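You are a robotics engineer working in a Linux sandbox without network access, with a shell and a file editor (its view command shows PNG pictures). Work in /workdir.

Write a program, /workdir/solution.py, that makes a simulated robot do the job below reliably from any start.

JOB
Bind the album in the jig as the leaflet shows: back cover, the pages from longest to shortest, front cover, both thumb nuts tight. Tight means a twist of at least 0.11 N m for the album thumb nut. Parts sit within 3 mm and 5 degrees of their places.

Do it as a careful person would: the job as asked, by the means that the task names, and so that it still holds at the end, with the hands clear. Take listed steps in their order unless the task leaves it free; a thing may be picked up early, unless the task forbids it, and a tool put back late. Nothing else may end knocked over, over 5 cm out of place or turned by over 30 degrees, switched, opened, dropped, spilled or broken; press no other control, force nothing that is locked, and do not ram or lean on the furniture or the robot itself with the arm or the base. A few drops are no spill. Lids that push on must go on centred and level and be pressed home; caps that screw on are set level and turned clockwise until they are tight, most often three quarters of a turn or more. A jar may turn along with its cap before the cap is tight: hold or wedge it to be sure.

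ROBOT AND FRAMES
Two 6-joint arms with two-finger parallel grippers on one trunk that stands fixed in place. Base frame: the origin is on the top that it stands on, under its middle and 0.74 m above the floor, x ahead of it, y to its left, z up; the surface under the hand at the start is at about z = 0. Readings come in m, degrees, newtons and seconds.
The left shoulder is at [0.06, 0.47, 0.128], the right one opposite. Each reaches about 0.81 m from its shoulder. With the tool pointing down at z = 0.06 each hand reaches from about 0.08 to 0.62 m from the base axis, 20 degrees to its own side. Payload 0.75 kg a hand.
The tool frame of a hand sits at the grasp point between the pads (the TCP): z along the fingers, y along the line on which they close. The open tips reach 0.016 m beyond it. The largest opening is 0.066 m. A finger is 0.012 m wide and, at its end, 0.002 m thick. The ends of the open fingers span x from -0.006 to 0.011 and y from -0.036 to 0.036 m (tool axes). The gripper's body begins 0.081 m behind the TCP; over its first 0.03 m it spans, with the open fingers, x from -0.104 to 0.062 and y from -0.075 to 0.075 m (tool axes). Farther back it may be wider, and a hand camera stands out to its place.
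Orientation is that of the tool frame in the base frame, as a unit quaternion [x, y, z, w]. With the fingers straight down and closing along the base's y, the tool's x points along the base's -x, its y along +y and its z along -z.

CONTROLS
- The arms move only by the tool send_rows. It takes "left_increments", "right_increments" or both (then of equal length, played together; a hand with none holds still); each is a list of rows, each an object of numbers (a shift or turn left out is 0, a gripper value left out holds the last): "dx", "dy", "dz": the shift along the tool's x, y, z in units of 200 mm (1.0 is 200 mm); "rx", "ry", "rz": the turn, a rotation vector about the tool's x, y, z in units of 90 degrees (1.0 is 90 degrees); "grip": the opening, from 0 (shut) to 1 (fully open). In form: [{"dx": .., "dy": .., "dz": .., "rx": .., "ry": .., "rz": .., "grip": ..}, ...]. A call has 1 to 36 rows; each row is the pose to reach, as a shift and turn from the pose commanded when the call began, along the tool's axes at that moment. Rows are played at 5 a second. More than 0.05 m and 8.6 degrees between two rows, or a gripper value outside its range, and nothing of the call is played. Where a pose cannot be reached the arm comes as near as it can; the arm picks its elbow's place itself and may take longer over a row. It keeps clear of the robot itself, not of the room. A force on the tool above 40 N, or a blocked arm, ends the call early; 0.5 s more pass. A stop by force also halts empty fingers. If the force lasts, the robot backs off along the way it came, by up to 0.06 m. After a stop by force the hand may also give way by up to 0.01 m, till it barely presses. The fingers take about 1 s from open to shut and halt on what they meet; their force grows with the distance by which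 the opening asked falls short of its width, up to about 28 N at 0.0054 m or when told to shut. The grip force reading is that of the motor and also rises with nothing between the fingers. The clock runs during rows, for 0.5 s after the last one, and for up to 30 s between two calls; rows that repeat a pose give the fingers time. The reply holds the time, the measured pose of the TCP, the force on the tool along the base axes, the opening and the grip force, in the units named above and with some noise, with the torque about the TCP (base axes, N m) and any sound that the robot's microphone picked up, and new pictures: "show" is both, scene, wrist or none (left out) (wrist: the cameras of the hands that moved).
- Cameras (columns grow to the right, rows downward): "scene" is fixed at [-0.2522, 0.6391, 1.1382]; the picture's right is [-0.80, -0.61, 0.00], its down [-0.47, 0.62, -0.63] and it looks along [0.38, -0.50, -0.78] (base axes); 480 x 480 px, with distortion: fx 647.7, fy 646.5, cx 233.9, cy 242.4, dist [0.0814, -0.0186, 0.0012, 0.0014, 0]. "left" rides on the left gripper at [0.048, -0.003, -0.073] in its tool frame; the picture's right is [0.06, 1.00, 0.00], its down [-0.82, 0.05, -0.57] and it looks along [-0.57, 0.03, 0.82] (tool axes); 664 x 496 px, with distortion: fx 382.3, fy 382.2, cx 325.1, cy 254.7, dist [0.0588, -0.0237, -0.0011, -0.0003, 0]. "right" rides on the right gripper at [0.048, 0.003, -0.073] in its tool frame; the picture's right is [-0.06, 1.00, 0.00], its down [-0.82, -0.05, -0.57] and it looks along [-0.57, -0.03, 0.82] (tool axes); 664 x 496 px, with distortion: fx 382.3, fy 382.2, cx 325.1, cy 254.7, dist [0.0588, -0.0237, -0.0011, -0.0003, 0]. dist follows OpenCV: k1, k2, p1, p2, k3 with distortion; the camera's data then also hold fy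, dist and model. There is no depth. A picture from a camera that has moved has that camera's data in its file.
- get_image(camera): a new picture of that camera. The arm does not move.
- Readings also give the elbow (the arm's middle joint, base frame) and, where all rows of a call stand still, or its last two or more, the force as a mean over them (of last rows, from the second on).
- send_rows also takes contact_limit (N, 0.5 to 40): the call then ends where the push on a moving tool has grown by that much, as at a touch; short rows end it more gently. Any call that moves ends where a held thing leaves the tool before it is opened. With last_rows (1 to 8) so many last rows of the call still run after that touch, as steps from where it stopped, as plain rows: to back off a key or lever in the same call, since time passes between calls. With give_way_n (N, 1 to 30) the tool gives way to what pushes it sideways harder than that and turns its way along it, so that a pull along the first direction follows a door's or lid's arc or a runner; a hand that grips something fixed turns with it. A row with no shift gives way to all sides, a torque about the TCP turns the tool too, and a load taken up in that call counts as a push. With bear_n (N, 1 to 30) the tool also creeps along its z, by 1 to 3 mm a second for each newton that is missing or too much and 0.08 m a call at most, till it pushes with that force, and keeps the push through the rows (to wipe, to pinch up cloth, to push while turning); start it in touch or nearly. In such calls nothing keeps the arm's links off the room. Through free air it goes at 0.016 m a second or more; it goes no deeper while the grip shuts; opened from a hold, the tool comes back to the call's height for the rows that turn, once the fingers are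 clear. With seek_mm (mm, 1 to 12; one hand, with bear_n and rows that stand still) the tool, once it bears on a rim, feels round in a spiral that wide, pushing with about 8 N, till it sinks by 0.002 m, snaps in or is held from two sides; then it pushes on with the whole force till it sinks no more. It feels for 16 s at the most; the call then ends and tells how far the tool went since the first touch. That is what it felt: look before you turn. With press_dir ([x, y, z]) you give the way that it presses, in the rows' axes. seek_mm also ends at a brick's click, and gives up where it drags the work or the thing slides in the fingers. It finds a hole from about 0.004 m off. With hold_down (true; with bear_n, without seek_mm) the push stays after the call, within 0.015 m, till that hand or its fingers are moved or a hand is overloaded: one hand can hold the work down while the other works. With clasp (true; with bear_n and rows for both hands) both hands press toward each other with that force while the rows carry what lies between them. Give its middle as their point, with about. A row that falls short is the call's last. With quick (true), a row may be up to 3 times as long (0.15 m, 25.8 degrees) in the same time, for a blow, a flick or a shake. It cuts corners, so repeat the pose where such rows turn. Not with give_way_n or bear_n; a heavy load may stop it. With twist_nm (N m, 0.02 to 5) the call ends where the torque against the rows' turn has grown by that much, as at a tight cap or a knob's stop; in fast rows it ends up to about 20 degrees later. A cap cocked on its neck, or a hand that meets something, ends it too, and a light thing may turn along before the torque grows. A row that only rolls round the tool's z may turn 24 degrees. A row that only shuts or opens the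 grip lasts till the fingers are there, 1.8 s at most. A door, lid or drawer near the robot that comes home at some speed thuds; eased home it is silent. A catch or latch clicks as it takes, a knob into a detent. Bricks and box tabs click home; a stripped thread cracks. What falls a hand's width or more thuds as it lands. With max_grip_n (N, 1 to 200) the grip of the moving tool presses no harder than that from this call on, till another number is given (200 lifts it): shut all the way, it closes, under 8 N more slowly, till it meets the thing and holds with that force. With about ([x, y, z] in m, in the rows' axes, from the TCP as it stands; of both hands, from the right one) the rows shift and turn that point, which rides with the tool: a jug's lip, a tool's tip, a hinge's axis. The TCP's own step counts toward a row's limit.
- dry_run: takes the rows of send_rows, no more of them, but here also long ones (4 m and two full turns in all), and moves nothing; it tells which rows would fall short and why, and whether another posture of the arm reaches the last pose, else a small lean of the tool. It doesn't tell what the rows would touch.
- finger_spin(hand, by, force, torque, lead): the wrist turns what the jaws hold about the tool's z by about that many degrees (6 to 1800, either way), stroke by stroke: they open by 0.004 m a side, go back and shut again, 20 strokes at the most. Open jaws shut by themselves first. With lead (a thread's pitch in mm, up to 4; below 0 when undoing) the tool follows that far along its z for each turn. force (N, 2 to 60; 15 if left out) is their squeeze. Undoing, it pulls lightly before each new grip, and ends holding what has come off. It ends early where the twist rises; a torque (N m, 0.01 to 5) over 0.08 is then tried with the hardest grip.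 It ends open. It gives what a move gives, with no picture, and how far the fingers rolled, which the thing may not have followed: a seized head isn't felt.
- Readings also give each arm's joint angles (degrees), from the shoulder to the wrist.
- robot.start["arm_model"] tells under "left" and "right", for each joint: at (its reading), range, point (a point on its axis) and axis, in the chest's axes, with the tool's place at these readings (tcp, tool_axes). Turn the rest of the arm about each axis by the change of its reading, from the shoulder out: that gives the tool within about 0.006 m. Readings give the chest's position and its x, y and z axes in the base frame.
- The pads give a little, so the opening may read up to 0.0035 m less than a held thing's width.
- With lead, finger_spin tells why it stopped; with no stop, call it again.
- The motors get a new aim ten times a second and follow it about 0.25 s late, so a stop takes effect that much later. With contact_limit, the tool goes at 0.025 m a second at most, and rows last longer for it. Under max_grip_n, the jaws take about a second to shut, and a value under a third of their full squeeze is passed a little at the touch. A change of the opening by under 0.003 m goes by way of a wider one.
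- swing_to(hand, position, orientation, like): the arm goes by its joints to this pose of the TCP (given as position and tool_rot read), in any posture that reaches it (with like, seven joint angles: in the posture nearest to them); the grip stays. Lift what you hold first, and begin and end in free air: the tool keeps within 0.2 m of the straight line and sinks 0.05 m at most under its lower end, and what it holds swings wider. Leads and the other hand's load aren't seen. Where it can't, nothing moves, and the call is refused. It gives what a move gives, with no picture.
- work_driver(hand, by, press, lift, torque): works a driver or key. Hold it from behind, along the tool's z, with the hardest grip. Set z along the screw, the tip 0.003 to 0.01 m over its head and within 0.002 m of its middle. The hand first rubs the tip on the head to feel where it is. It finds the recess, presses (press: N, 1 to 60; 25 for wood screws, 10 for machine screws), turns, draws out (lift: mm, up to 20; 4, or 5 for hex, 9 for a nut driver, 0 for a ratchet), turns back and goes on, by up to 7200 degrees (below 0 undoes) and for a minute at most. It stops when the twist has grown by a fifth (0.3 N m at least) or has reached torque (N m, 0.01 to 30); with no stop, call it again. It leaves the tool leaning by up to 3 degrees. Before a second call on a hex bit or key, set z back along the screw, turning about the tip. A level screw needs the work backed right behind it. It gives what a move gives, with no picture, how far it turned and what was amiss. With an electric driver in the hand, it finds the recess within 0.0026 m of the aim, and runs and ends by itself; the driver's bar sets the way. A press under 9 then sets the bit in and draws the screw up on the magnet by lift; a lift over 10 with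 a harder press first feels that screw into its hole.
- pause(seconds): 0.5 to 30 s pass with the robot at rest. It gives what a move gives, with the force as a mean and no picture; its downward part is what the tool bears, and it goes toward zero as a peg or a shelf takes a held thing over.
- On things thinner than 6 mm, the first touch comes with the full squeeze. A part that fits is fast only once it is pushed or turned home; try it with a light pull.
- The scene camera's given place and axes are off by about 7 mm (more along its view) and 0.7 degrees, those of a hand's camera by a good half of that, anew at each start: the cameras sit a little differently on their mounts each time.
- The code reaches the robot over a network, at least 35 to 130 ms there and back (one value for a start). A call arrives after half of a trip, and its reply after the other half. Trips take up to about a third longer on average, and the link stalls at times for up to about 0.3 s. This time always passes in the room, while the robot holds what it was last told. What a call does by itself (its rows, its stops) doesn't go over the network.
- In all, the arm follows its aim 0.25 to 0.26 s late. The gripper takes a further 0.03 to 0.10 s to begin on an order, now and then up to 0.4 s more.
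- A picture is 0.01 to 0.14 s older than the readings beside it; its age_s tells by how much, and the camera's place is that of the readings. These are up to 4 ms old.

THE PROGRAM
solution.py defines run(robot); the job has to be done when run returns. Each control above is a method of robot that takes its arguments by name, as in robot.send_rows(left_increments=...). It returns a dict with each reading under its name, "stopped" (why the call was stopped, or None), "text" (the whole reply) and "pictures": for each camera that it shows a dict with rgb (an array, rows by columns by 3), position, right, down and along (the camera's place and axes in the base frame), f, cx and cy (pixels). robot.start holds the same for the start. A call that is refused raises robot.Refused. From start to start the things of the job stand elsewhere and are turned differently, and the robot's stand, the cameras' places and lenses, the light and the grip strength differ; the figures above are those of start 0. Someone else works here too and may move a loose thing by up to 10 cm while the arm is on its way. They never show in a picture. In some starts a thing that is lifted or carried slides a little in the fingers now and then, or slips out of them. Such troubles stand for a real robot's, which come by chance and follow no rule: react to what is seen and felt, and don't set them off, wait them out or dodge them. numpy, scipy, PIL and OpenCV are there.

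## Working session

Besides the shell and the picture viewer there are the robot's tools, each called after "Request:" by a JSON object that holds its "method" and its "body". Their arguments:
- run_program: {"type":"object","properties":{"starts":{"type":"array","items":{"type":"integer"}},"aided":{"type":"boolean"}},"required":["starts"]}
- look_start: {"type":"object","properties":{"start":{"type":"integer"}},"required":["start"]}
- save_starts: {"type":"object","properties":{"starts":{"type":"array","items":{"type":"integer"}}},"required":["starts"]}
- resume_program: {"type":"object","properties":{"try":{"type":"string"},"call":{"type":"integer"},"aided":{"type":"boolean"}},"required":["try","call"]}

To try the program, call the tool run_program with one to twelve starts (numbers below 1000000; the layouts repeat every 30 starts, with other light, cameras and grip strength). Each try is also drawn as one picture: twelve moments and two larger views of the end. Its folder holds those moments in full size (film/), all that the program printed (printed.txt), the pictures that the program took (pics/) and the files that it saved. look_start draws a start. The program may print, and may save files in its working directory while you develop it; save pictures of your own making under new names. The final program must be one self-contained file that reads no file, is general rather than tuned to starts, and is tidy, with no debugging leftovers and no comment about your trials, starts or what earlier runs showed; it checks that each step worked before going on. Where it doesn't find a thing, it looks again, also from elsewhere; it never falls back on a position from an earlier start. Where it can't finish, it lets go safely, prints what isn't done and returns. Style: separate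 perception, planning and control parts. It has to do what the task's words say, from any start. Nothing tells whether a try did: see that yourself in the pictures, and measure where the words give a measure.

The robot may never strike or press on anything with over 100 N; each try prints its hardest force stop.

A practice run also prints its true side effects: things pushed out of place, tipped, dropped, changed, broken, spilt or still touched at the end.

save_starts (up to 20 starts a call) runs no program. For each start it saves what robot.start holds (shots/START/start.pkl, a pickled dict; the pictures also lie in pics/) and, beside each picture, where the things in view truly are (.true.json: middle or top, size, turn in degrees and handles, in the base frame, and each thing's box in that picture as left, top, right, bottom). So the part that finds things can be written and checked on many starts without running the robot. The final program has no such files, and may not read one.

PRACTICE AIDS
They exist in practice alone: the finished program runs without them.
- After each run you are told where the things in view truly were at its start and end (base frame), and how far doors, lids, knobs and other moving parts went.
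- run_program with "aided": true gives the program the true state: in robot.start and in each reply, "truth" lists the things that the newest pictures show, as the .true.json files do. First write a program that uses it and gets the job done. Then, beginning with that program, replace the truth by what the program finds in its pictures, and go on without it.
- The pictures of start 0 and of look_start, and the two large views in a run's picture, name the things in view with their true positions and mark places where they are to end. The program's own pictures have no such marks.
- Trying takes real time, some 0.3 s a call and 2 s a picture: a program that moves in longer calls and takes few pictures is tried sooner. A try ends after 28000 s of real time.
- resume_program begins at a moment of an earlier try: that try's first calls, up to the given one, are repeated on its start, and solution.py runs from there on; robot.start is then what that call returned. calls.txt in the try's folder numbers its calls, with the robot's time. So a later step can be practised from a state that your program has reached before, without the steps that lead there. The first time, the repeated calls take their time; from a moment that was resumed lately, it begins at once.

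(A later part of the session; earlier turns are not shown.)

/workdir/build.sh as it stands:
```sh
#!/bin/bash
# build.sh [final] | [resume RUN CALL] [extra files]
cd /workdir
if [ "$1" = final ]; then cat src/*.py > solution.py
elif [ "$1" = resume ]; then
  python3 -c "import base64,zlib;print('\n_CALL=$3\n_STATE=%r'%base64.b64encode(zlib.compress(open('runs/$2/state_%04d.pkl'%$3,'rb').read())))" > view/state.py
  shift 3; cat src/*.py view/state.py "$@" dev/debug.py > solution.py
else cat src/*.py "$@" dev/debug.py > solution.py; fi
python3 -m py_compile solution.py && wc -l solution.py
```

```bash
cd /workdir && cat src/60_control.py src/70_job.py dev/debug.py
```

```text
# ======================================================================================
# Control: moving one arm to true poses through its soft, sticky joints
# ======================================================================================

class Trouble(Exception):
    """A step did not work out."""


class Arm:
    TRAIL = np.array([0.19, 0.55, 0.45, 0.1, 0.05, 0.2]) * DEG      # how far a moving joint lags behind its aim
    SLACK = np.array([0.06, 0.05, 0.1, 0.15, 0.1, 0.25]) * DEG      # errors too small to correct
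    FULL_OPENING = 66 * MM

    def __init__(self, robot, side):
        self.robot, self.side = robot, side
        start = robot.start
        self.kinematics = Kinematics(start["arm_model"][side], np.array(start["chest position"]))
        self.read(start)
        picture = start["pictures"][side]
        axes = Rotation.from_matrix(np.array([picture[key] for key in ("right", "down", "along")]).T)
        mount = inv(self.kinematics.forward(self.q)) @ pose(axes.as_matrix(), picture["position"])
        self.model = ArmModel(self.kinematics, mount)
        self.aim, self.way = self.q.copy(), np.zeros(6)
        self.white, self.parked = None, False

    def read(self, reply):
        rotation = Rotation.from_quat(reply[self.side + "_tool_rot"]).as_matrix()
        self.q = self.kinematics.inverse(pose(rotation, reply[self.side + "_position"]))
        self.gap = reply[self.side + "_finger_gap"]
        return reply

    def tool(self):
        return self.model.tool(self.q)

    def picture(self):
        self.read(self.robot.pause(seconds=0.5))
        return View(self.robot.get_image(camera=self.side)["pictures"][self.side])

    def shot(self, view, q, gap):
        view.sort_materials(self.white, inv(self.model.mount), gap)
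        return Shot(self.model, q, view)

    def look(self):
        view = self.picture()
        return self.shot(view, self.q, self.gap)

    def send(self, rows):
        self.parked = False
        reply = self.read(self.robot.send_rows(**{self.side + "_increments": rows}))
        if reply["stopped"]:
            self.aim, self.way = self.q.copy(), np.zeros(6)
            raise Trouble(f"the {self.side} arm stopped: {reply['stopped']}")

    def set_opening(self, gap):
        self.send([{"grip": float(np.clip(gap / self.FULL_OPENING, 0, 1))}] * 2)

    def spin(self, degrees, pitch, torque):
        """Screws on what is between the fingers; returns the reply's text."""
        reply = self.read(self.robot.finger_spin(hand=self.side, by=degrees, lead=pitch / MM, torque=torque))
        self.aim, self.way = self.q.copy(), np.zeros(6)
        return reply["text"]

    def drive(self, aim, stride):
        """Moves the aim there in a straight line, easing in and out, by at most this much a row."""
        origin = self.aim
        ends = self.kinematics.forward(np.array([origin, aim]))
        swing = abs(aim - origin)[[0, 3, 5]].sum() + abs((aim - origin)[[1, 2, 4]].sum())
        length = max(distance(*ends) / stride, swing / (7 * DEG))
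        shares = np.interp(np.linspace(0, 1, int(length * 1.25) + 2)[1:], (0, 0.2, 0.8, 1), (0, 0.125, 0.875, 1))
        path = self.kinematics.forward(origin + shares[:, None] * (aim - origin))
        path[:, :3, 3] = ends[0, :3, 3] + shares[:, None] * (ends[1] - ends[0])[:3, 3]
        path = np.concatenate([path, path[-1:]])
        for first in range(0, len(path), 36):
            part = path[first:first + 36]
            steps = unstep(inv(self.kinematics.forward(self.aim)) @ part) / np.repeat((0.2, 90 * DEG), 3)
            self.aim = self.kinematics.inverse(part[-1])
            self.send([dict(zip(("dx", "dy", "dz", "rx", "ry", "rz"), map(float, row))) for row in steps])

    def move(self, tool, stride=35 * MM):
        """One move to a pose. Each joint's aim leads as far as it does now, and crosses the play where it reverses."""
        twist = unstep(inv(tool) @ self.tool())[3:]
        twist = np.clip(twist, -0.3 * DEG, 0.3 * DEG) * (abs(twist) < 0.6 * DEG)
        goal = self.model.readings_for(tool @ step(np.r_[0, 0, 0, twist]))
        needed = abs(goal - self.q) > self.SLACK
        way = np.where(needed, np.sign(goal - self.q), self.way)
        lead = np.clip(self.aim - self.q + self.TRAIL * (way - self.way), -2.5 * DEG, 2.5 * DEG)
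        self.way = way
        self.drive(np.where(needed, goal + lead, self.aim), stride)

    def miss(self, tool):
        """How far the fingers are beside a pose, a turn counting at 30 mm, and how far above it."""
        now = self.tool()
        beside = np.hypot(np.linalg.norm((now - tool)[:2, 3]), 30 * MM * np.linalg.norm(unstep(inv(now) @ tool)[3:]))
        return beside, now[2, 3] - tool[2, 3]

    def lower(self, tool, stride=7 * MM):
        """Goes down to a pose in short, corrected steps; returns how far above it something held the hand up."""
        stuck = 0
        while stuck < 2:
            height = self.miss(tool)[1]
            if height < 1 * MM:
                break
            wanted = height / np.ceil(height / stride)
            self.move(raised(tool, height - wanted), 8 * MM)
            stuck = stuck + 1 if height - self.miss(tool)[1] < 0.3 * wanted else 0
        return self.miss(tool)[1]

    def line_up(self, tool, tolerance):
        """Creeps down towards a pose until the fingers are right above it. Joints that keep their way run true."""
        for _ in range(4):
            self.lower(raised(tool, 5 * MM))
            for _ in range(6):
                beside, height = self.miss(tool)
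                if beside < tolerance:
                    return
                if height < 0.5 * MM:
                    break
                self.move(raised(tool, height - 1.5 * MM))
            self.move(raised(tool, 20 * MM))
        raise Trouble(f"the {self.side} hand could not be lined up")

    def rise(self, height):
        """Lifts the TCP straight up to at least this height."""
        tool = self.tool()
        if tool[2, 3] < height - 3 * MM:
            self.move(raised(tool, height - tool[2, 3]), 15 * MM)

    def travel(self, tool, depth=FINGERTIP):
        """Goes to a pose in free air; depth is how far the fingers or their load reach down below the TCP."""
        if np.linalg.norm((self.tool() - tool)[:2, 3]) > 15 * MM:
            self.rise(CARRY_HEIGHT + depth)
        self.move(tool)

    def park(self):
        if not self.parked:
            self.travel(parking_pose(self.side))
            self.parked = True


# ======================================================================================
# The job
# ======================================================================================

ATTEMPTS = 7
THREAD_PITCH, TIGHT = 1 * MM, 0.16


class Binder:
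    def __init__(self, robot):
        self.arms = {side: Arm(robot, side) for side in ("left", "right")}
        self.models = {side: arm.model for side, arm in self.arms.items()}
        self.scene = Scene()
        self.heading = None         # of the album
        self.holder, self.taken_from = None, None
        self.to_do = self.scene.sheets + self.scene.nuts
        self.free_posts = [0, 1]

    def use(self, side):
        """The arm of this side, with the other one out of its way."""
        self.arms["right" if side == "left" else "left"].park()
        return self.arms[side]

    # ---- looking ----

    def survey(self):
        shots = []
        for side in ("right", "left"):
            arm, taken = self.use(side), []
            for tool in survey_poses(side):
                arm.travel(tool)
                taken.append((arm.picture(), arm.q, arm.gap))
            arm.white = np.median([view.white() for view, _, _ in taken], 0)
            arm.model.mount = fit_fingers([(view, gap) for view, _, gap in taken], arm.model.mount)
            shots += [arm.shot(*entry) for entry in taken]
        self.scene.first_sight(shots)
        for thing in self.scene.things:
            any(thing.landmark or self.scene.find(shot, thing) for shot in shots)

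    def locate(self, thing):
        """Looks for a thing from one place after another, unless it is known where it is."""
        if thing.landmark:
            return
        near = np.array([0.25, 0, 0]) if thing.last_pose is None else thing.last_pose[:3, 3]
        for side, tool in search_poses(self.models, near):
            arm = self.use(side)
            arm.travel(tool)
            shot = arm.look()
            if self.scene.find(shot, thing):
                return
        raise Trouble(f"the {thing.name} is not found")

    def see(self, shot, thing, afresh=False):
        """Makes sure that the picture shows a thing about where it was."""
        before = thing.pose
        if before is None or thing not in self.scene.notice(shot, thing if afresh else None):
            thing.lose()
            raise Trouble(f"the {thing.name} is not seen where it was")
        if distance(before, thing.pose) > 10 * MM:
            raise Trouble(f"the {thing.name} has moved")

    def see_album(self, arm, tool):
        """Measures the album with the empty hand, held as it will be for the next part."""
        scene = self.scene
        middle = scene.post_tips().mean(0) if len(scene.album.posts) else scene.album.pose[:3, 3]
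        arm.travel(view_from(arm.model, raised(tool, VIEW_HEIGHT - tool[2, 3]), [middle], [(0.42, 0)]))
        self.see(arm.look(), scene.album, afresh=True)

    def see_held(self):
        shot = self.holder.look()
        if not self.scene.check_held(shot):
            raise Trouble(f"the {self.scene.held.name} is not seen in the fingers")
        return shot

    # ---- handling ----

    def pick(self, arm, thing, grip):
        def tool():
            wanted = resting(thing, arm.model) @ grip.tool
            return raised(wanted, max(0, FINGERTIP - 1 * MM - wanted[2, 3]))

        width = 2 * NUT_RADIUS if thing.is_round else SHEET_WIDTH
        arm.travel(raised(tool(), max(70 * MM, CARRY_HEIGHT + FINGERTIP - tool()[2, 3])))
        self.see(arm.look(), thing)
        arm.move(raised(tool(), 28 * MM), 20 * MM)
        self.see(arm.look(), thing)
        arm.line_up(raised(tool(), (14 if thing.is_round else 8) * MM), 1.5 * MM)
        if arm.lower(tool()) > 7 * MM:
            raise Trouble(f"the fingers did not get down to the {thing.name}")
        held_at = inv(arm.tool()) @ resting(thing, arm.model)
        held_at[1, 3] = 0
        thing.lose()
        self.holder, self.taken_from = arm, arm.tool()
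        self.scene.held, self.scene.held_at = thing, held_at
        arm.set_opening(0)
        if not width - 6 * MM < arm.gap < width + 3 * MM:
            raise Trouble(f"the fingers did not close on the {thing.name}")
        arm.rise(arm.tool()[2, 3] + 20 * MM)
        self.see_held()

    def carry(self, tool):
        """Travels with the held part, keeping its lowest corner above everything."""
        load = apply(self.holder.tool() @ self.scene.held_at, self.scene.held.corners())
        self.holder.travel(tool, max(FINGERTIP, self.holder.tool()[2, 3] - load[:, 2].min()))

    def release(self):
        """Lets go, draws the hand up and looks where the part has come to lie."""
        arm, thing = self.holder, self.scene.held
        thing.last_pose = arm.tool() @ self.scene.held_at
        self.holder, self.scene.held = None, None
        arm.set_opening(2 * NUT_RADIUS + 12 * MM if thing.is_round else arm.FULL_OPENING)
        arm.rise(VIEW_HEIGHT)
        if thing.is_round:
            arm.set_opening(arm.FULL_OPENING)
        return arm, thing

    def recover(self):
        """Brings both hands back to open and empty; a part that is still held goes back where it was taken."""
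        arm = self.holder
        if arm and arm.gap > 10 * MM:
            self.carry(raised(self.taken_from, max(70 * MM, CARRY_HEIGHT + FINGERTIP - self.taken_from[2, 3])))
            arm.move(raised(self.taken_from, 20 * MM), 20 * MM)
            arm.lower(raised(self.taken_from, 1 * MM))
        if arm:
            self.release()

    # ---- the steps ----

    def stack(self, sheet):
        scene = self.scene
        self.locate(sheet)
        self.locate(scene.album)
        if self.heading is None:
            self.heading = plan_album(self.models, scene)
        if not self.is_seated(sheet):
            place = sheet_place(scene, sheet, self.heading)
            grip = plan_sheet(self.models, sheet, place)
            if not np.isfinite(grip.cost):
                raise Trouble(f"no arm reaches both the {sheet.name} and the jig")
            arm = self.use(grip.side)
            self.see_album(arm, place @ grip.tool)
            self.pick(arm, sheet, grip)
            self.lay_in(arm, sheet, grip.lean)
            self.release()
            scene.check_at(arm.look(), sheet, sheet_place(scene, sheet, self.heading))
            if not self.is_seated(sheet):
                raise Trouble(f"the {sheet.name} is not seated")
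        scene.put_on_top(sheet, sheet_place(scene, sheet, self.heading))

    def is_seated(self, sheet):
        if not sheet.landmark:
            return False
        off = unstep(inv(sheet_place(self.scene, sheet, self.heading)) @ sheet.pose)
        return (abs(off) < spread(3.5, 1.8, 2.5, 3.5)).all()

    def lay_in(self, arm, sheet, lean):
        """Lowers the held sheet into the jig or over the posts, to where it can be let go."""
        scene = self.scene

        def wanted(height):
            return raised(tipped(sheet_place(scene, sheet, self.heading), lean), height - sheet.seat)

        def tool(height):
            return wanted(height) @ inv(scene.held_at)

        def follows(height):
            self.see_held()
            off = unstep(inv(wanted(height)) @ arm.tool() @ scene.held_at)
            return off[2] < 2.5 * MM and np.linalg.norm(off[3:5]) < 4 * DEG

        entry = BED_TOP + (POST_TOP if sheet.holes else 5 * MM)
        for _ in range(3):
            marks = scene.post_tips() if sheet.holes else apply(scene.album.pose, box((-0.085, 0.085), [0], [entry]))
            above = tool(CARRY_HEIGHT + 5 * MM)
            self.carry(view_from(arm.model, above, marks, [(0.24, -0.55), (0.24, 0.55)]))
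            self.see(self.see_held(), scene.album)
            if not np.isfinite(strain(arm.model, tool(entry), tool(entry + 25 * MM))):
                raise Trouble(f"the {sheet.name} lies badly in the fingers")
            arm.move(tool(entry + 27 * MM))
            arm.lower(tool(entry + 13 * MM))
            self.see_held()
            arm.line_up(tool(entry + 3 * MM), 1.0 * MM)
            tips_below = FINGERTIP - scene.held_at[2, 3] + 1.5 * MM
            end = sheet.seat + (max(tips_below, 0) + 60 * MM * max(0, np.sin(lean)) if sheet.holes else 0)
            midway = max(entry - 6.5 * MM, end)
            arm.lower(tool(midway), 5 * MM)
            if follows(midway) and (midway - end < 2 * MM or arm.lower(tool(end), 9 * MM) < 3 * MM):
                return
            print(f"the {sheet.name} is caught; lifting it again")
            arm.rise(CARRY_HEIGHT + FINGERTIP)
            self.see_held()
        raise Trouble(f"the {sheet.name} does not go down")

    def fasten(self, nut):
        raise SystemExit

    def bind(self):
        if not self.scene.sightings:
            self.survey()
        while self.to_do:
            part = self.to_do[0]
            for _ in range(ATTEMPTS):
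                try:
                    self.recover()
                    self.fasten(part) if part.is_round else self.stack(part)
                    break
                except Trouble as trouble:
                    print(trouble)
            else:
                break
            self.to_do = self.to_do[1:]
        self.recover()
        for arm in self.arms.values():
            arm.park()
        if self.to_do:
            print("not done:", ", ".join(part.name for part in self.to_do))


def run(robot):
    Binder(robot).bind()


# ---- development logger (not part of the final program) ----
import pickle as _pk, time as _time, traceback as _tb
np.set_printoptions(linewidth=200, suppress=True, precision=2)
_log = open("log.txt", "w", buffering=1); _D = {"pics": 0, "t": 0, "calls": 0, "moves": [], "shots": []}
_U = spread(1, 1, 1, 1)
def _say(*a): print("[%5.1f c%d p%d]" % (_D["t"], _D["calls"], _D["pics"]), *a, file=_log)
def _p(t): return np.r_[t[:3, 3] / MM, heading_of(t) / DEG, lean_of(t) / DEG]
_print = print
def print(*a, **k):
    if "file" not in k: _say("PRINT", *a)
    _print(*a, **k)
def _wrap(cls, name, after=None, before=None):
    if not hasattr(cls, name): return
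    old = getattr(cls, name)
    def new(self, *a, **k):
        b = before(self, *a, **k) if before else None
        r = old(self, *a, **k)
        if after: after(self, r, b, *a, **k)
        return r
    setattr(cls, name, new)
class _Robot:
    def __init__(s, r): s._r = r; s.start = r.start; s.Refused = r.Refused
    def __getattr__(s, n):
        f = getattr(s._r, n)
        def g(**k):
            r = f(**k); _D["calls"] += 1; _D["t"] = r.get("t", _D["t"]); _D["last"] = r if "left_position" in r else _D["last"]
            if r["pictures"]: _D["pics"] += 1
            if r["stopped"] or n not in ("send_rows", "get_image", "pause"): _say(n, {a: b for a, b in k.items() if "incr" not in a}, "STOPPED" if r["stopped"] else "", r["stopped"])
            ex = [l for l in r["text"].split("\n") if not l.startswith(("t:", "left_", "right_", "chest", "truth")) and "joints allow" not in l and l.strip()]
            if ex and n != "get_image": _say("   TEXT", ex)
            if r.get("truth"): _D["truth"] = r["truth"]
            return r
        return g
def _mv(s, r, b, tool, *a, **k):
    goal = s.model.readings_for(tool); _D["moves"].append((s.side, _D["t"], b[0], b[1], goal, s.aim.copy(), s.q.copy()))
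    e = s.tool() ; _say("  move", s.side[0], "to", _p(tool), "err", np.r_[(e - tool)[:3, 3] / MM, unstep(inv(tool) @ e)[3:] / DEG], "F", _D["last"][s.side + "_ft_force"])
_wrap(Arm, "move", _mv, lambda s, *a, **k: (s.aim.copy(), s.q.copy()))
_wrap(Arm, "set_opening", lambda s, r, b, g: _say("  opening", s.side[0], round(g / MM), "->", s.gap, _D["last"][s.side + "_grip_force"]))
_wrap(Arm, "lower", lambda s, r, b, *a, **k: _say("  lowered, left", round(r / MM, 1)))
_fits = []
_wrap(Fit, "__init__", lambda s, r, b, view, thing, expected, doubt, others=(), *a, **k: _fits.append((s, view, thing, list(others), expected)))
_PAL = np.array([(110,110,110),(255,240,200),(110,60,30),(220,170,100),(140,50,180),(40,80,220),(30,160,60),(255,220,0),(255,120,0),(220,20,20),(0,0,0)], np.uint8)
def _draw(view):
    im = np.ascontiguousarray(view.rgb.astype(np.uint8))
    last = {}
    for e in _fits:
        if e[1] is view and (e[2].name not in last or e[0].count >= last[e[2].name][0].count): last[e[2].name] = e
    for f, v, th, oth, _ in last.values():
        P, px, n, m, sl = outline(v, th, f.at, oth)
        if not len(P): continue
        o, ok = find_edges(v, px, n, m, 3)
        for a, k, e in zip(px, ok, o / sl): cv2.circle(im, tuple((a * 16).round().astype(int)), 20, (0, 255, 255) if k and abs(e) < 1.5 else (255, 0, 255), -1, cv2.LINE_AA, 4)
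    cv2.imwrite("fit_%03d.jpg" % view.number, im[..., ::-1])
_wrap(Arm, "picture", lambda s, r, b: setattr(r, "number", _D["pics"]))
_wrap(Arm, "shot", lambda s, r, b, view, q, gap: _D["shots"].append((view.number, s.side, q, gap, s.white, s.model.mount)))
def _fl(n):
    for f, v, th, oth, ex in _fits[n:]:
        if f.in_view >= 12: _say("    fit", th.name, "%.2f %d/%d" % (f.share, f.count, f.in_view), "d", unstep(inv(ex) @ f.at) / _U, "sd", getattr(f, "doubt", _U * 0) / _U)
def _not(s, r, b, shot, *a):
    _fl(b[0]); _draw(shot.view); _say("  noticed", [(t.name, _p(t.pose)) for t in r if t is s.album or t.landmark not in b[2]], "misfits", np.array([x.misfit for x in s.sightings[b[1]:]])); del _fits[:-12]
_wrap(Scene, "notice", _not, lambda s, shot, *a: (len(_fits), len(s.sightings), [t.landmark for t in s.things]))
_wrap(Scene, "check_held", lambda s, r, b, shot: (_fl(b), _draw(shot.view), _say("  held", r, unstep(inv(hand_pose(0, 0, 0, 0)) @ inv(s.held_at)) / _U)), lambda s, shot: len(_fits))
_wrap(Scene, "check_at", lambda s, r, b, shot, *a: (_fl(b), _draw(shot.view), _say("  check_at", r)), lambda s, *a: len(_fits))
_wrap(Scene, "measure_posts", lambda s, r, b, shot: _say("  posts", (s.album.posts - binding_points(s.album)).ravel() / MM))
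_wrap(Scene, "find", lambda s, r, b, shot, th: _say("  find", th.name, "pic", shot.view.number, r and _p(th.pose)))
def _fs(s, r, b, shots):
    for sh in shots: _draw(sh.view)
    _say("first sight", len(s.sightings), np.array([x.misfit for x in s.sightings]))
    for t in s.things: _say("   ", t.name, t.landmark and (_p(t.pose), sum(x.landmark is t.landmark for x in s.sightings)))
    _fits.clear()
_wrap(Scene, "first_sight", _fs)
def _cal(s):
    for h, m in s.models.items(): _say("cal", h, m.errors[:8] / DEG, m.errors[8:14] / MM, m.errors[14:] / DEG, "mount", m.mount[:3, 3] / MM, "white", s.arms[h].white)
_wrap(Binder, "survey", lambda s, r, b: _cal(s))
_wrap(Binder, "pick", None, lambda s, arm, th, grip, *a, **k: _say("PICK", th.name, arm.side, _p(th.pose), "grip", unstep(inv(hand_pose(0, 0, 0, 0)) @ grip.tool) / _U, "cost %.1f lean %.0f" % (grip.cost, grip.lean / DEG)))
_wrap(Binder, "__init__", lambda s, *a: _D.__setitem__("binder", s))
import sys as _sys, types as _types
_m = _sys.modules["sol"] = _types.ModuleType("sol")
for _k, _v in list(globals().items()):
    if isinstance(_v, type) and _v.__module__ == Binder.__module__ and _v is not Binder: setattr(_m, _k, _v); _v.__module__ = "sol"
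_m.Binder = Binder; Binder.__module__ = "sol"
def _dump(s):
    r = s.arms["left"].robot
    for a in s.arms.values(): a.robot = None
    _pk.dump(s, open("state_%04d.pkl" % _D["calls"], "wb"))
    for a in s.arms.values(): a.robot = r
for _n in ("stack", "fasten"): _wrap(Binder, _n, None, lambda s, part: (_dump(s), _say("STEP", part.name)))
_run = run
if "_STATE" in globals():
    def _run(robot):
        import base64, zlib
        b = _D["binder"] = _pk.loads(zlib.decompress(base64.b64decode(_STATE))); _D["calls"] = _CALL; _D["last"] = robot.start
        for a in b.arms.values(): a.robot = robot
        b.bind()
def run(robot):
    t0 = _time.process_time()
    try: _run(_Robot(robot))
    except BaseException:
        _say(_tb.format_exc()); _print(_tb.format_exc()[-600:])
    b = _D.pop("binder"); _cal(b); _say("cpu", _time.process_time() - t0); _D.pop("last", None)
    _pk.dump(_D, open("dbg.pkl", "wb"))
```

```bash
cd /workdir && ./build.sh
```

```text
1460 solution.py
```

Request:
{"method": "run_program", "body": {"starts": [19]}}

```text
start 19: the program ran to its end; ended at 558 s after 376 calls; force stops 0; side effects: none; picture: runs/014_start19/film.png
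truly, at the start (base frame, m): binding jig middle [0.285, -0.08, 0.013], turned -90.0 degrees; album back cover middle [0.31, 0.097, 0.034], turned -6.0 degrees; album page middle [0.324, -0.398, 0.018], turned -4.0 degrees; album page middle [0.334, -0.246, 0.018], turned -4.0 degrees; album page middle [0.335, 0.323, 0.018], turned -6.0 degrees; album page middle [0.319, -0.473, 0.018], turned -4.0 degrees; album page middle [0.329, -0.322, 0.018], turned -4.0 degrees; album page middle [0.318, 0.172, 0.018], turned -6.0 degrees; album front cover middle [0.326, 0.248, 0.018], turned -6.0 degrees; album thumb nut middle [0.193, 0.148, 0.013], turned -96.0 degrees; album thumb nut middle [0.21, -0.276, 0.013], turned -94.0 degrees; second album board middle [0.302, -0.358, 0.008], turned -94.0 degrees; album leaflet middle [0.567, -0.065, 0.133], turned -87.0 degrees; first album board middle [0.297, 0.213, 0.008], turned -96.0 degrees
truly, at the end (base frame, m): binding jig middle [0.285, -0.08, 0.013], turned -90.0 degrees; album back cover middle [0.286, -0.08, 0.04], turned -90.0 degrees; album page middle [0.285, -0.077, 0.028], turned -89.0 degrees; album page middle [0.285, -0.072, 0.031], turned -90.0 degrees; album page middle [0.285, -0.067, 0.034], turned -89.0 degrees; album page middle [0.286, -0.061, 0.037], turned -90.0 degrees; album page middle [0.286, -0.057, 0.04], turned -90.0 degrees; album page middle [0.286, -0.051, 0.043], turned -90.0 degrees; album front cover middle [0.286, -0.046, 0.046], turned -90.0 degrees; album thumb nut middle [0.193, 0.148, 0.013], turned -96.0 degrees; album thumb nut middle [0.21, -0.276, 0.013], turned -94.0 degrees; second album board middle [0.302, -0.358, 0.008], turned -94.0 degrees; first album board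 middle [0.297, 0.213, 0.008], turned -96.0 degrees; album leaflet middle [0.567, -0.065, 0.133], turned -87.0 degrees
Traceback (most recent call last):
  File "solution.py", line 1456, in run
    try: _run(_Robot(robot))
         ~~~~^^^^^^^^^^^^^^^
  File "solution.py", line 1357, in run
    Binder(robot).bind()
    ~~~~~~~~~~~~~~~~~~^^
  File "solution.py", line 1342, in bind
    self.fasten(part) if part.is_round else self.stack(part)
    ~~~~~~~~~~~^^^^^^
  File "solution.py", line 1376, in new
    r = old(self, *a, **k)
  File "solution.py", line 1332, in fasten
    raise SystemExit
SystemExit
```

```bash
cd /workdir/runs/014_start19 && ls | head -100 | tr '\n' ' ' && echo && cat printed.txt | head -20 && grep -n -E "STEP|PRINT|PICK|STOPPED|cal |cpu|TEXT" log.txt | cut -c1-260; tail -3 calls.txt | cut -c1-200
```

```text
calls.txt dbg.pkl film film.png fit_001.jpg fit_002.jpg fit_003.jpg fit_004.jpg fit_005.jpg fit_006.jpg fit_007.jpg fit_008.jpg fit_009.jpg fit_010.jpg fit_011.jpg fit_012.jpg fit_013.jpg fit_014.jpg fit_015.jpg fit_016.jpg fit_017.jpg fit_018.jpg fit_019.jpg fit_020.jpg fit_021.jpg fit_022.jpg fit_023.jpg fit_024.jpg fit_025.jpg fit_026.jpg fit_027.jpg fit_028.jpg fit_029.jpg fit_030.jpg fit_031.jpg fit_032.jpg fit_033.jpg fit_034.jpg fit_035.jpg fit_036.jpg fit_037.jpg fit_038.jpg fit_039.jpg fit_040.jpg fit_041.jpg fit_042.jpg fit_043.jpg fit_044.jpg fit_045.jpg fit_046.jpg fit_047.jpg fit_048.jpg fit_049.jpg fit_050.jpg fit_051.jpg fit_052.jpg fit_053.jpg fit_054.jpg fit_055.jpg fit_056.jpg fit_057.jpg fit_058.jpg fit_059.jpg fit_060.jpg fit_061.jpg fit_062.jpg fit_063.jpg fit_064.jpg fit_065.jpg fit_066.jpg fit_067.jpg fit_068.jpg fit_069.jpg fit_070.jpg fit_071.jpg fit_072.jpg fit_073.jpg fit_074.jpg log.txt pics printed.txt solution.py state_0032.pkl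 state_0074.pkl state_0118.pkl state_0160.pkl state_0205.pkl state_0248.pkl state_0290.pkl state_0333.pkl state_0376.pkl 
Traceback (most recent call last):
  File "solution.py", line 1456, in run
    try: _run(_Robot(robot))
         ~~~~^^^^^^^^^^^^^^^
  File "solution.py", line 1357, in run
    Binder(robot).bind()
    ~~~~~~~~~~~~~~~~~~^^
  File "solution.py", line 1342, in bind
    self.fasten(part) if part.is_round else self.stack(part)
    ~~~~~~~~~~~^^^^^^
  File "solution.py", line 1376, in new
    r = old(self, *a, **k)
  File "solution.py", line 1332, in fasten
    raise SystemExit
SystemExit

33:[ 68.6 c32 p10] cal left [ 1.11  0.63 -0.58 -3.59 -0.68 -3.78 -0.01 -0.01] [-0.03  0.24  0.8  -0.3  -0.06 -0.33] [-0.21  0.25  0.04] mount [ 49.38  -1.81 -69.42] white [  0.02  -0.01 182.33]
34:[ 68.6 c32 p10] cal right [ 0.04  0.86 -0.51 -0.17 -0.41  1.97 -0.4  -0.29] [ 0.03 -0.24  0.53 -0.63  0.89 -0.36] [ 0.38 -0.04  0.02] mount [ 43.68   5.99 -66.51] white [ -0.    -0.01 151.67]
35:[ 68.6 c32 p10] STEP back cover
47:[103.4 c35 p11] PICK back cover left [314.07  97.42  15.99  -6.36   0.01] grip [ 20.17   0.   -12.31   0.   -10.     0.  ] cost 0.6 lean 0
103:[151.5 c74 p18] STEP purple page
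114:[166.8 c79 p19] PICK purple page right [ 329.12 -396.07   16.     -3.64    0.  ] grip [  9.    0.  -12.5   0.    0.    0. ] cost 0.0 lean 0
171:[218.6 c118 p26] STEP blue page
180:[221.1 c121 p27] PICK blue page right [ 337.64 -244.86   16.01   -3.71    0.03] grip [  9.    0.  -12.5   0.    0.    0. ] cost 0.0 lean 0
235:[269.7 c160 p34] STEP green page
245:[284.8 c165 p35] PICK green page left [338.74 324.8   16.01  -6.37   0.02] grip [ 11.17   0.   -12.31   0.   -10.     0.  ] cost 0.5 lean 0
301:[331.0 c205 p42] STEP yellow page
310:[346.2 c210 p43] PICK yellow page right [ 322.96 -472.47   16.01   -3.69    0.02] grip [  9.    0.  -12.5   0.    0.    0. ] cost 0.0 lean 0
359:[399.0 c248 p50] STEP orange page
365:[401.4 c251 p51] PICK orange page right [ 332.63 -320.78   15.97   -3.76    0.02] grip [ -0.    0.  -12.5   0.    0.    0. ] cost 0.0 lean 0
415:[450.2 c290 p58] STEP red page
423:[465.2 c295 p59] PICK red page left [321.62 173.4   15.96  -6.34   0.01] grip [ 10.09   0.   -12.45   0.    -5.     0.  ] cost 0.3 lean 0
474:[508.9 c333 p66] STEP front cover
481:[511.5 c336 p67] PICK front cover left [330.28 248.91  15.97  -6.44   0.02] grip [  1.09   0.   -12.45   0.    -5.     0.  ] cost 0.3 lean 0
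533:[557.8 c376 p74] STEP first thumb nut
550:[557.8 c376 p74] cal left [ 1.05  0.39 -0.12 -3.66 -0.88 -3.62  0.07 -0.1 ] [-0.03 -1.22  1.74 -0.38 -0.02 -0.23] [-0.16  0.29  0.04] mount [ 49.38  -1.81 -69.42] white [  0.02  -0.01 182.33]
551:[557.8 c376 p74] cal right [ 0.02  0.25 -0.1  -0.23 -0.78  1.82 -0.12 -0.06] [ 0.03  1.22  0.82 -0.49  0.18 -1.16] [0.42 0.01 0.02] mount [ 43.68   5.99 -66.51] white [ -0.    -0.01 151.67]
552:[557.8 c376 p74] cpu 51.922510752
374 556.8 s send_rows
375 557.8 s pause
376 557.9 s get_image
```

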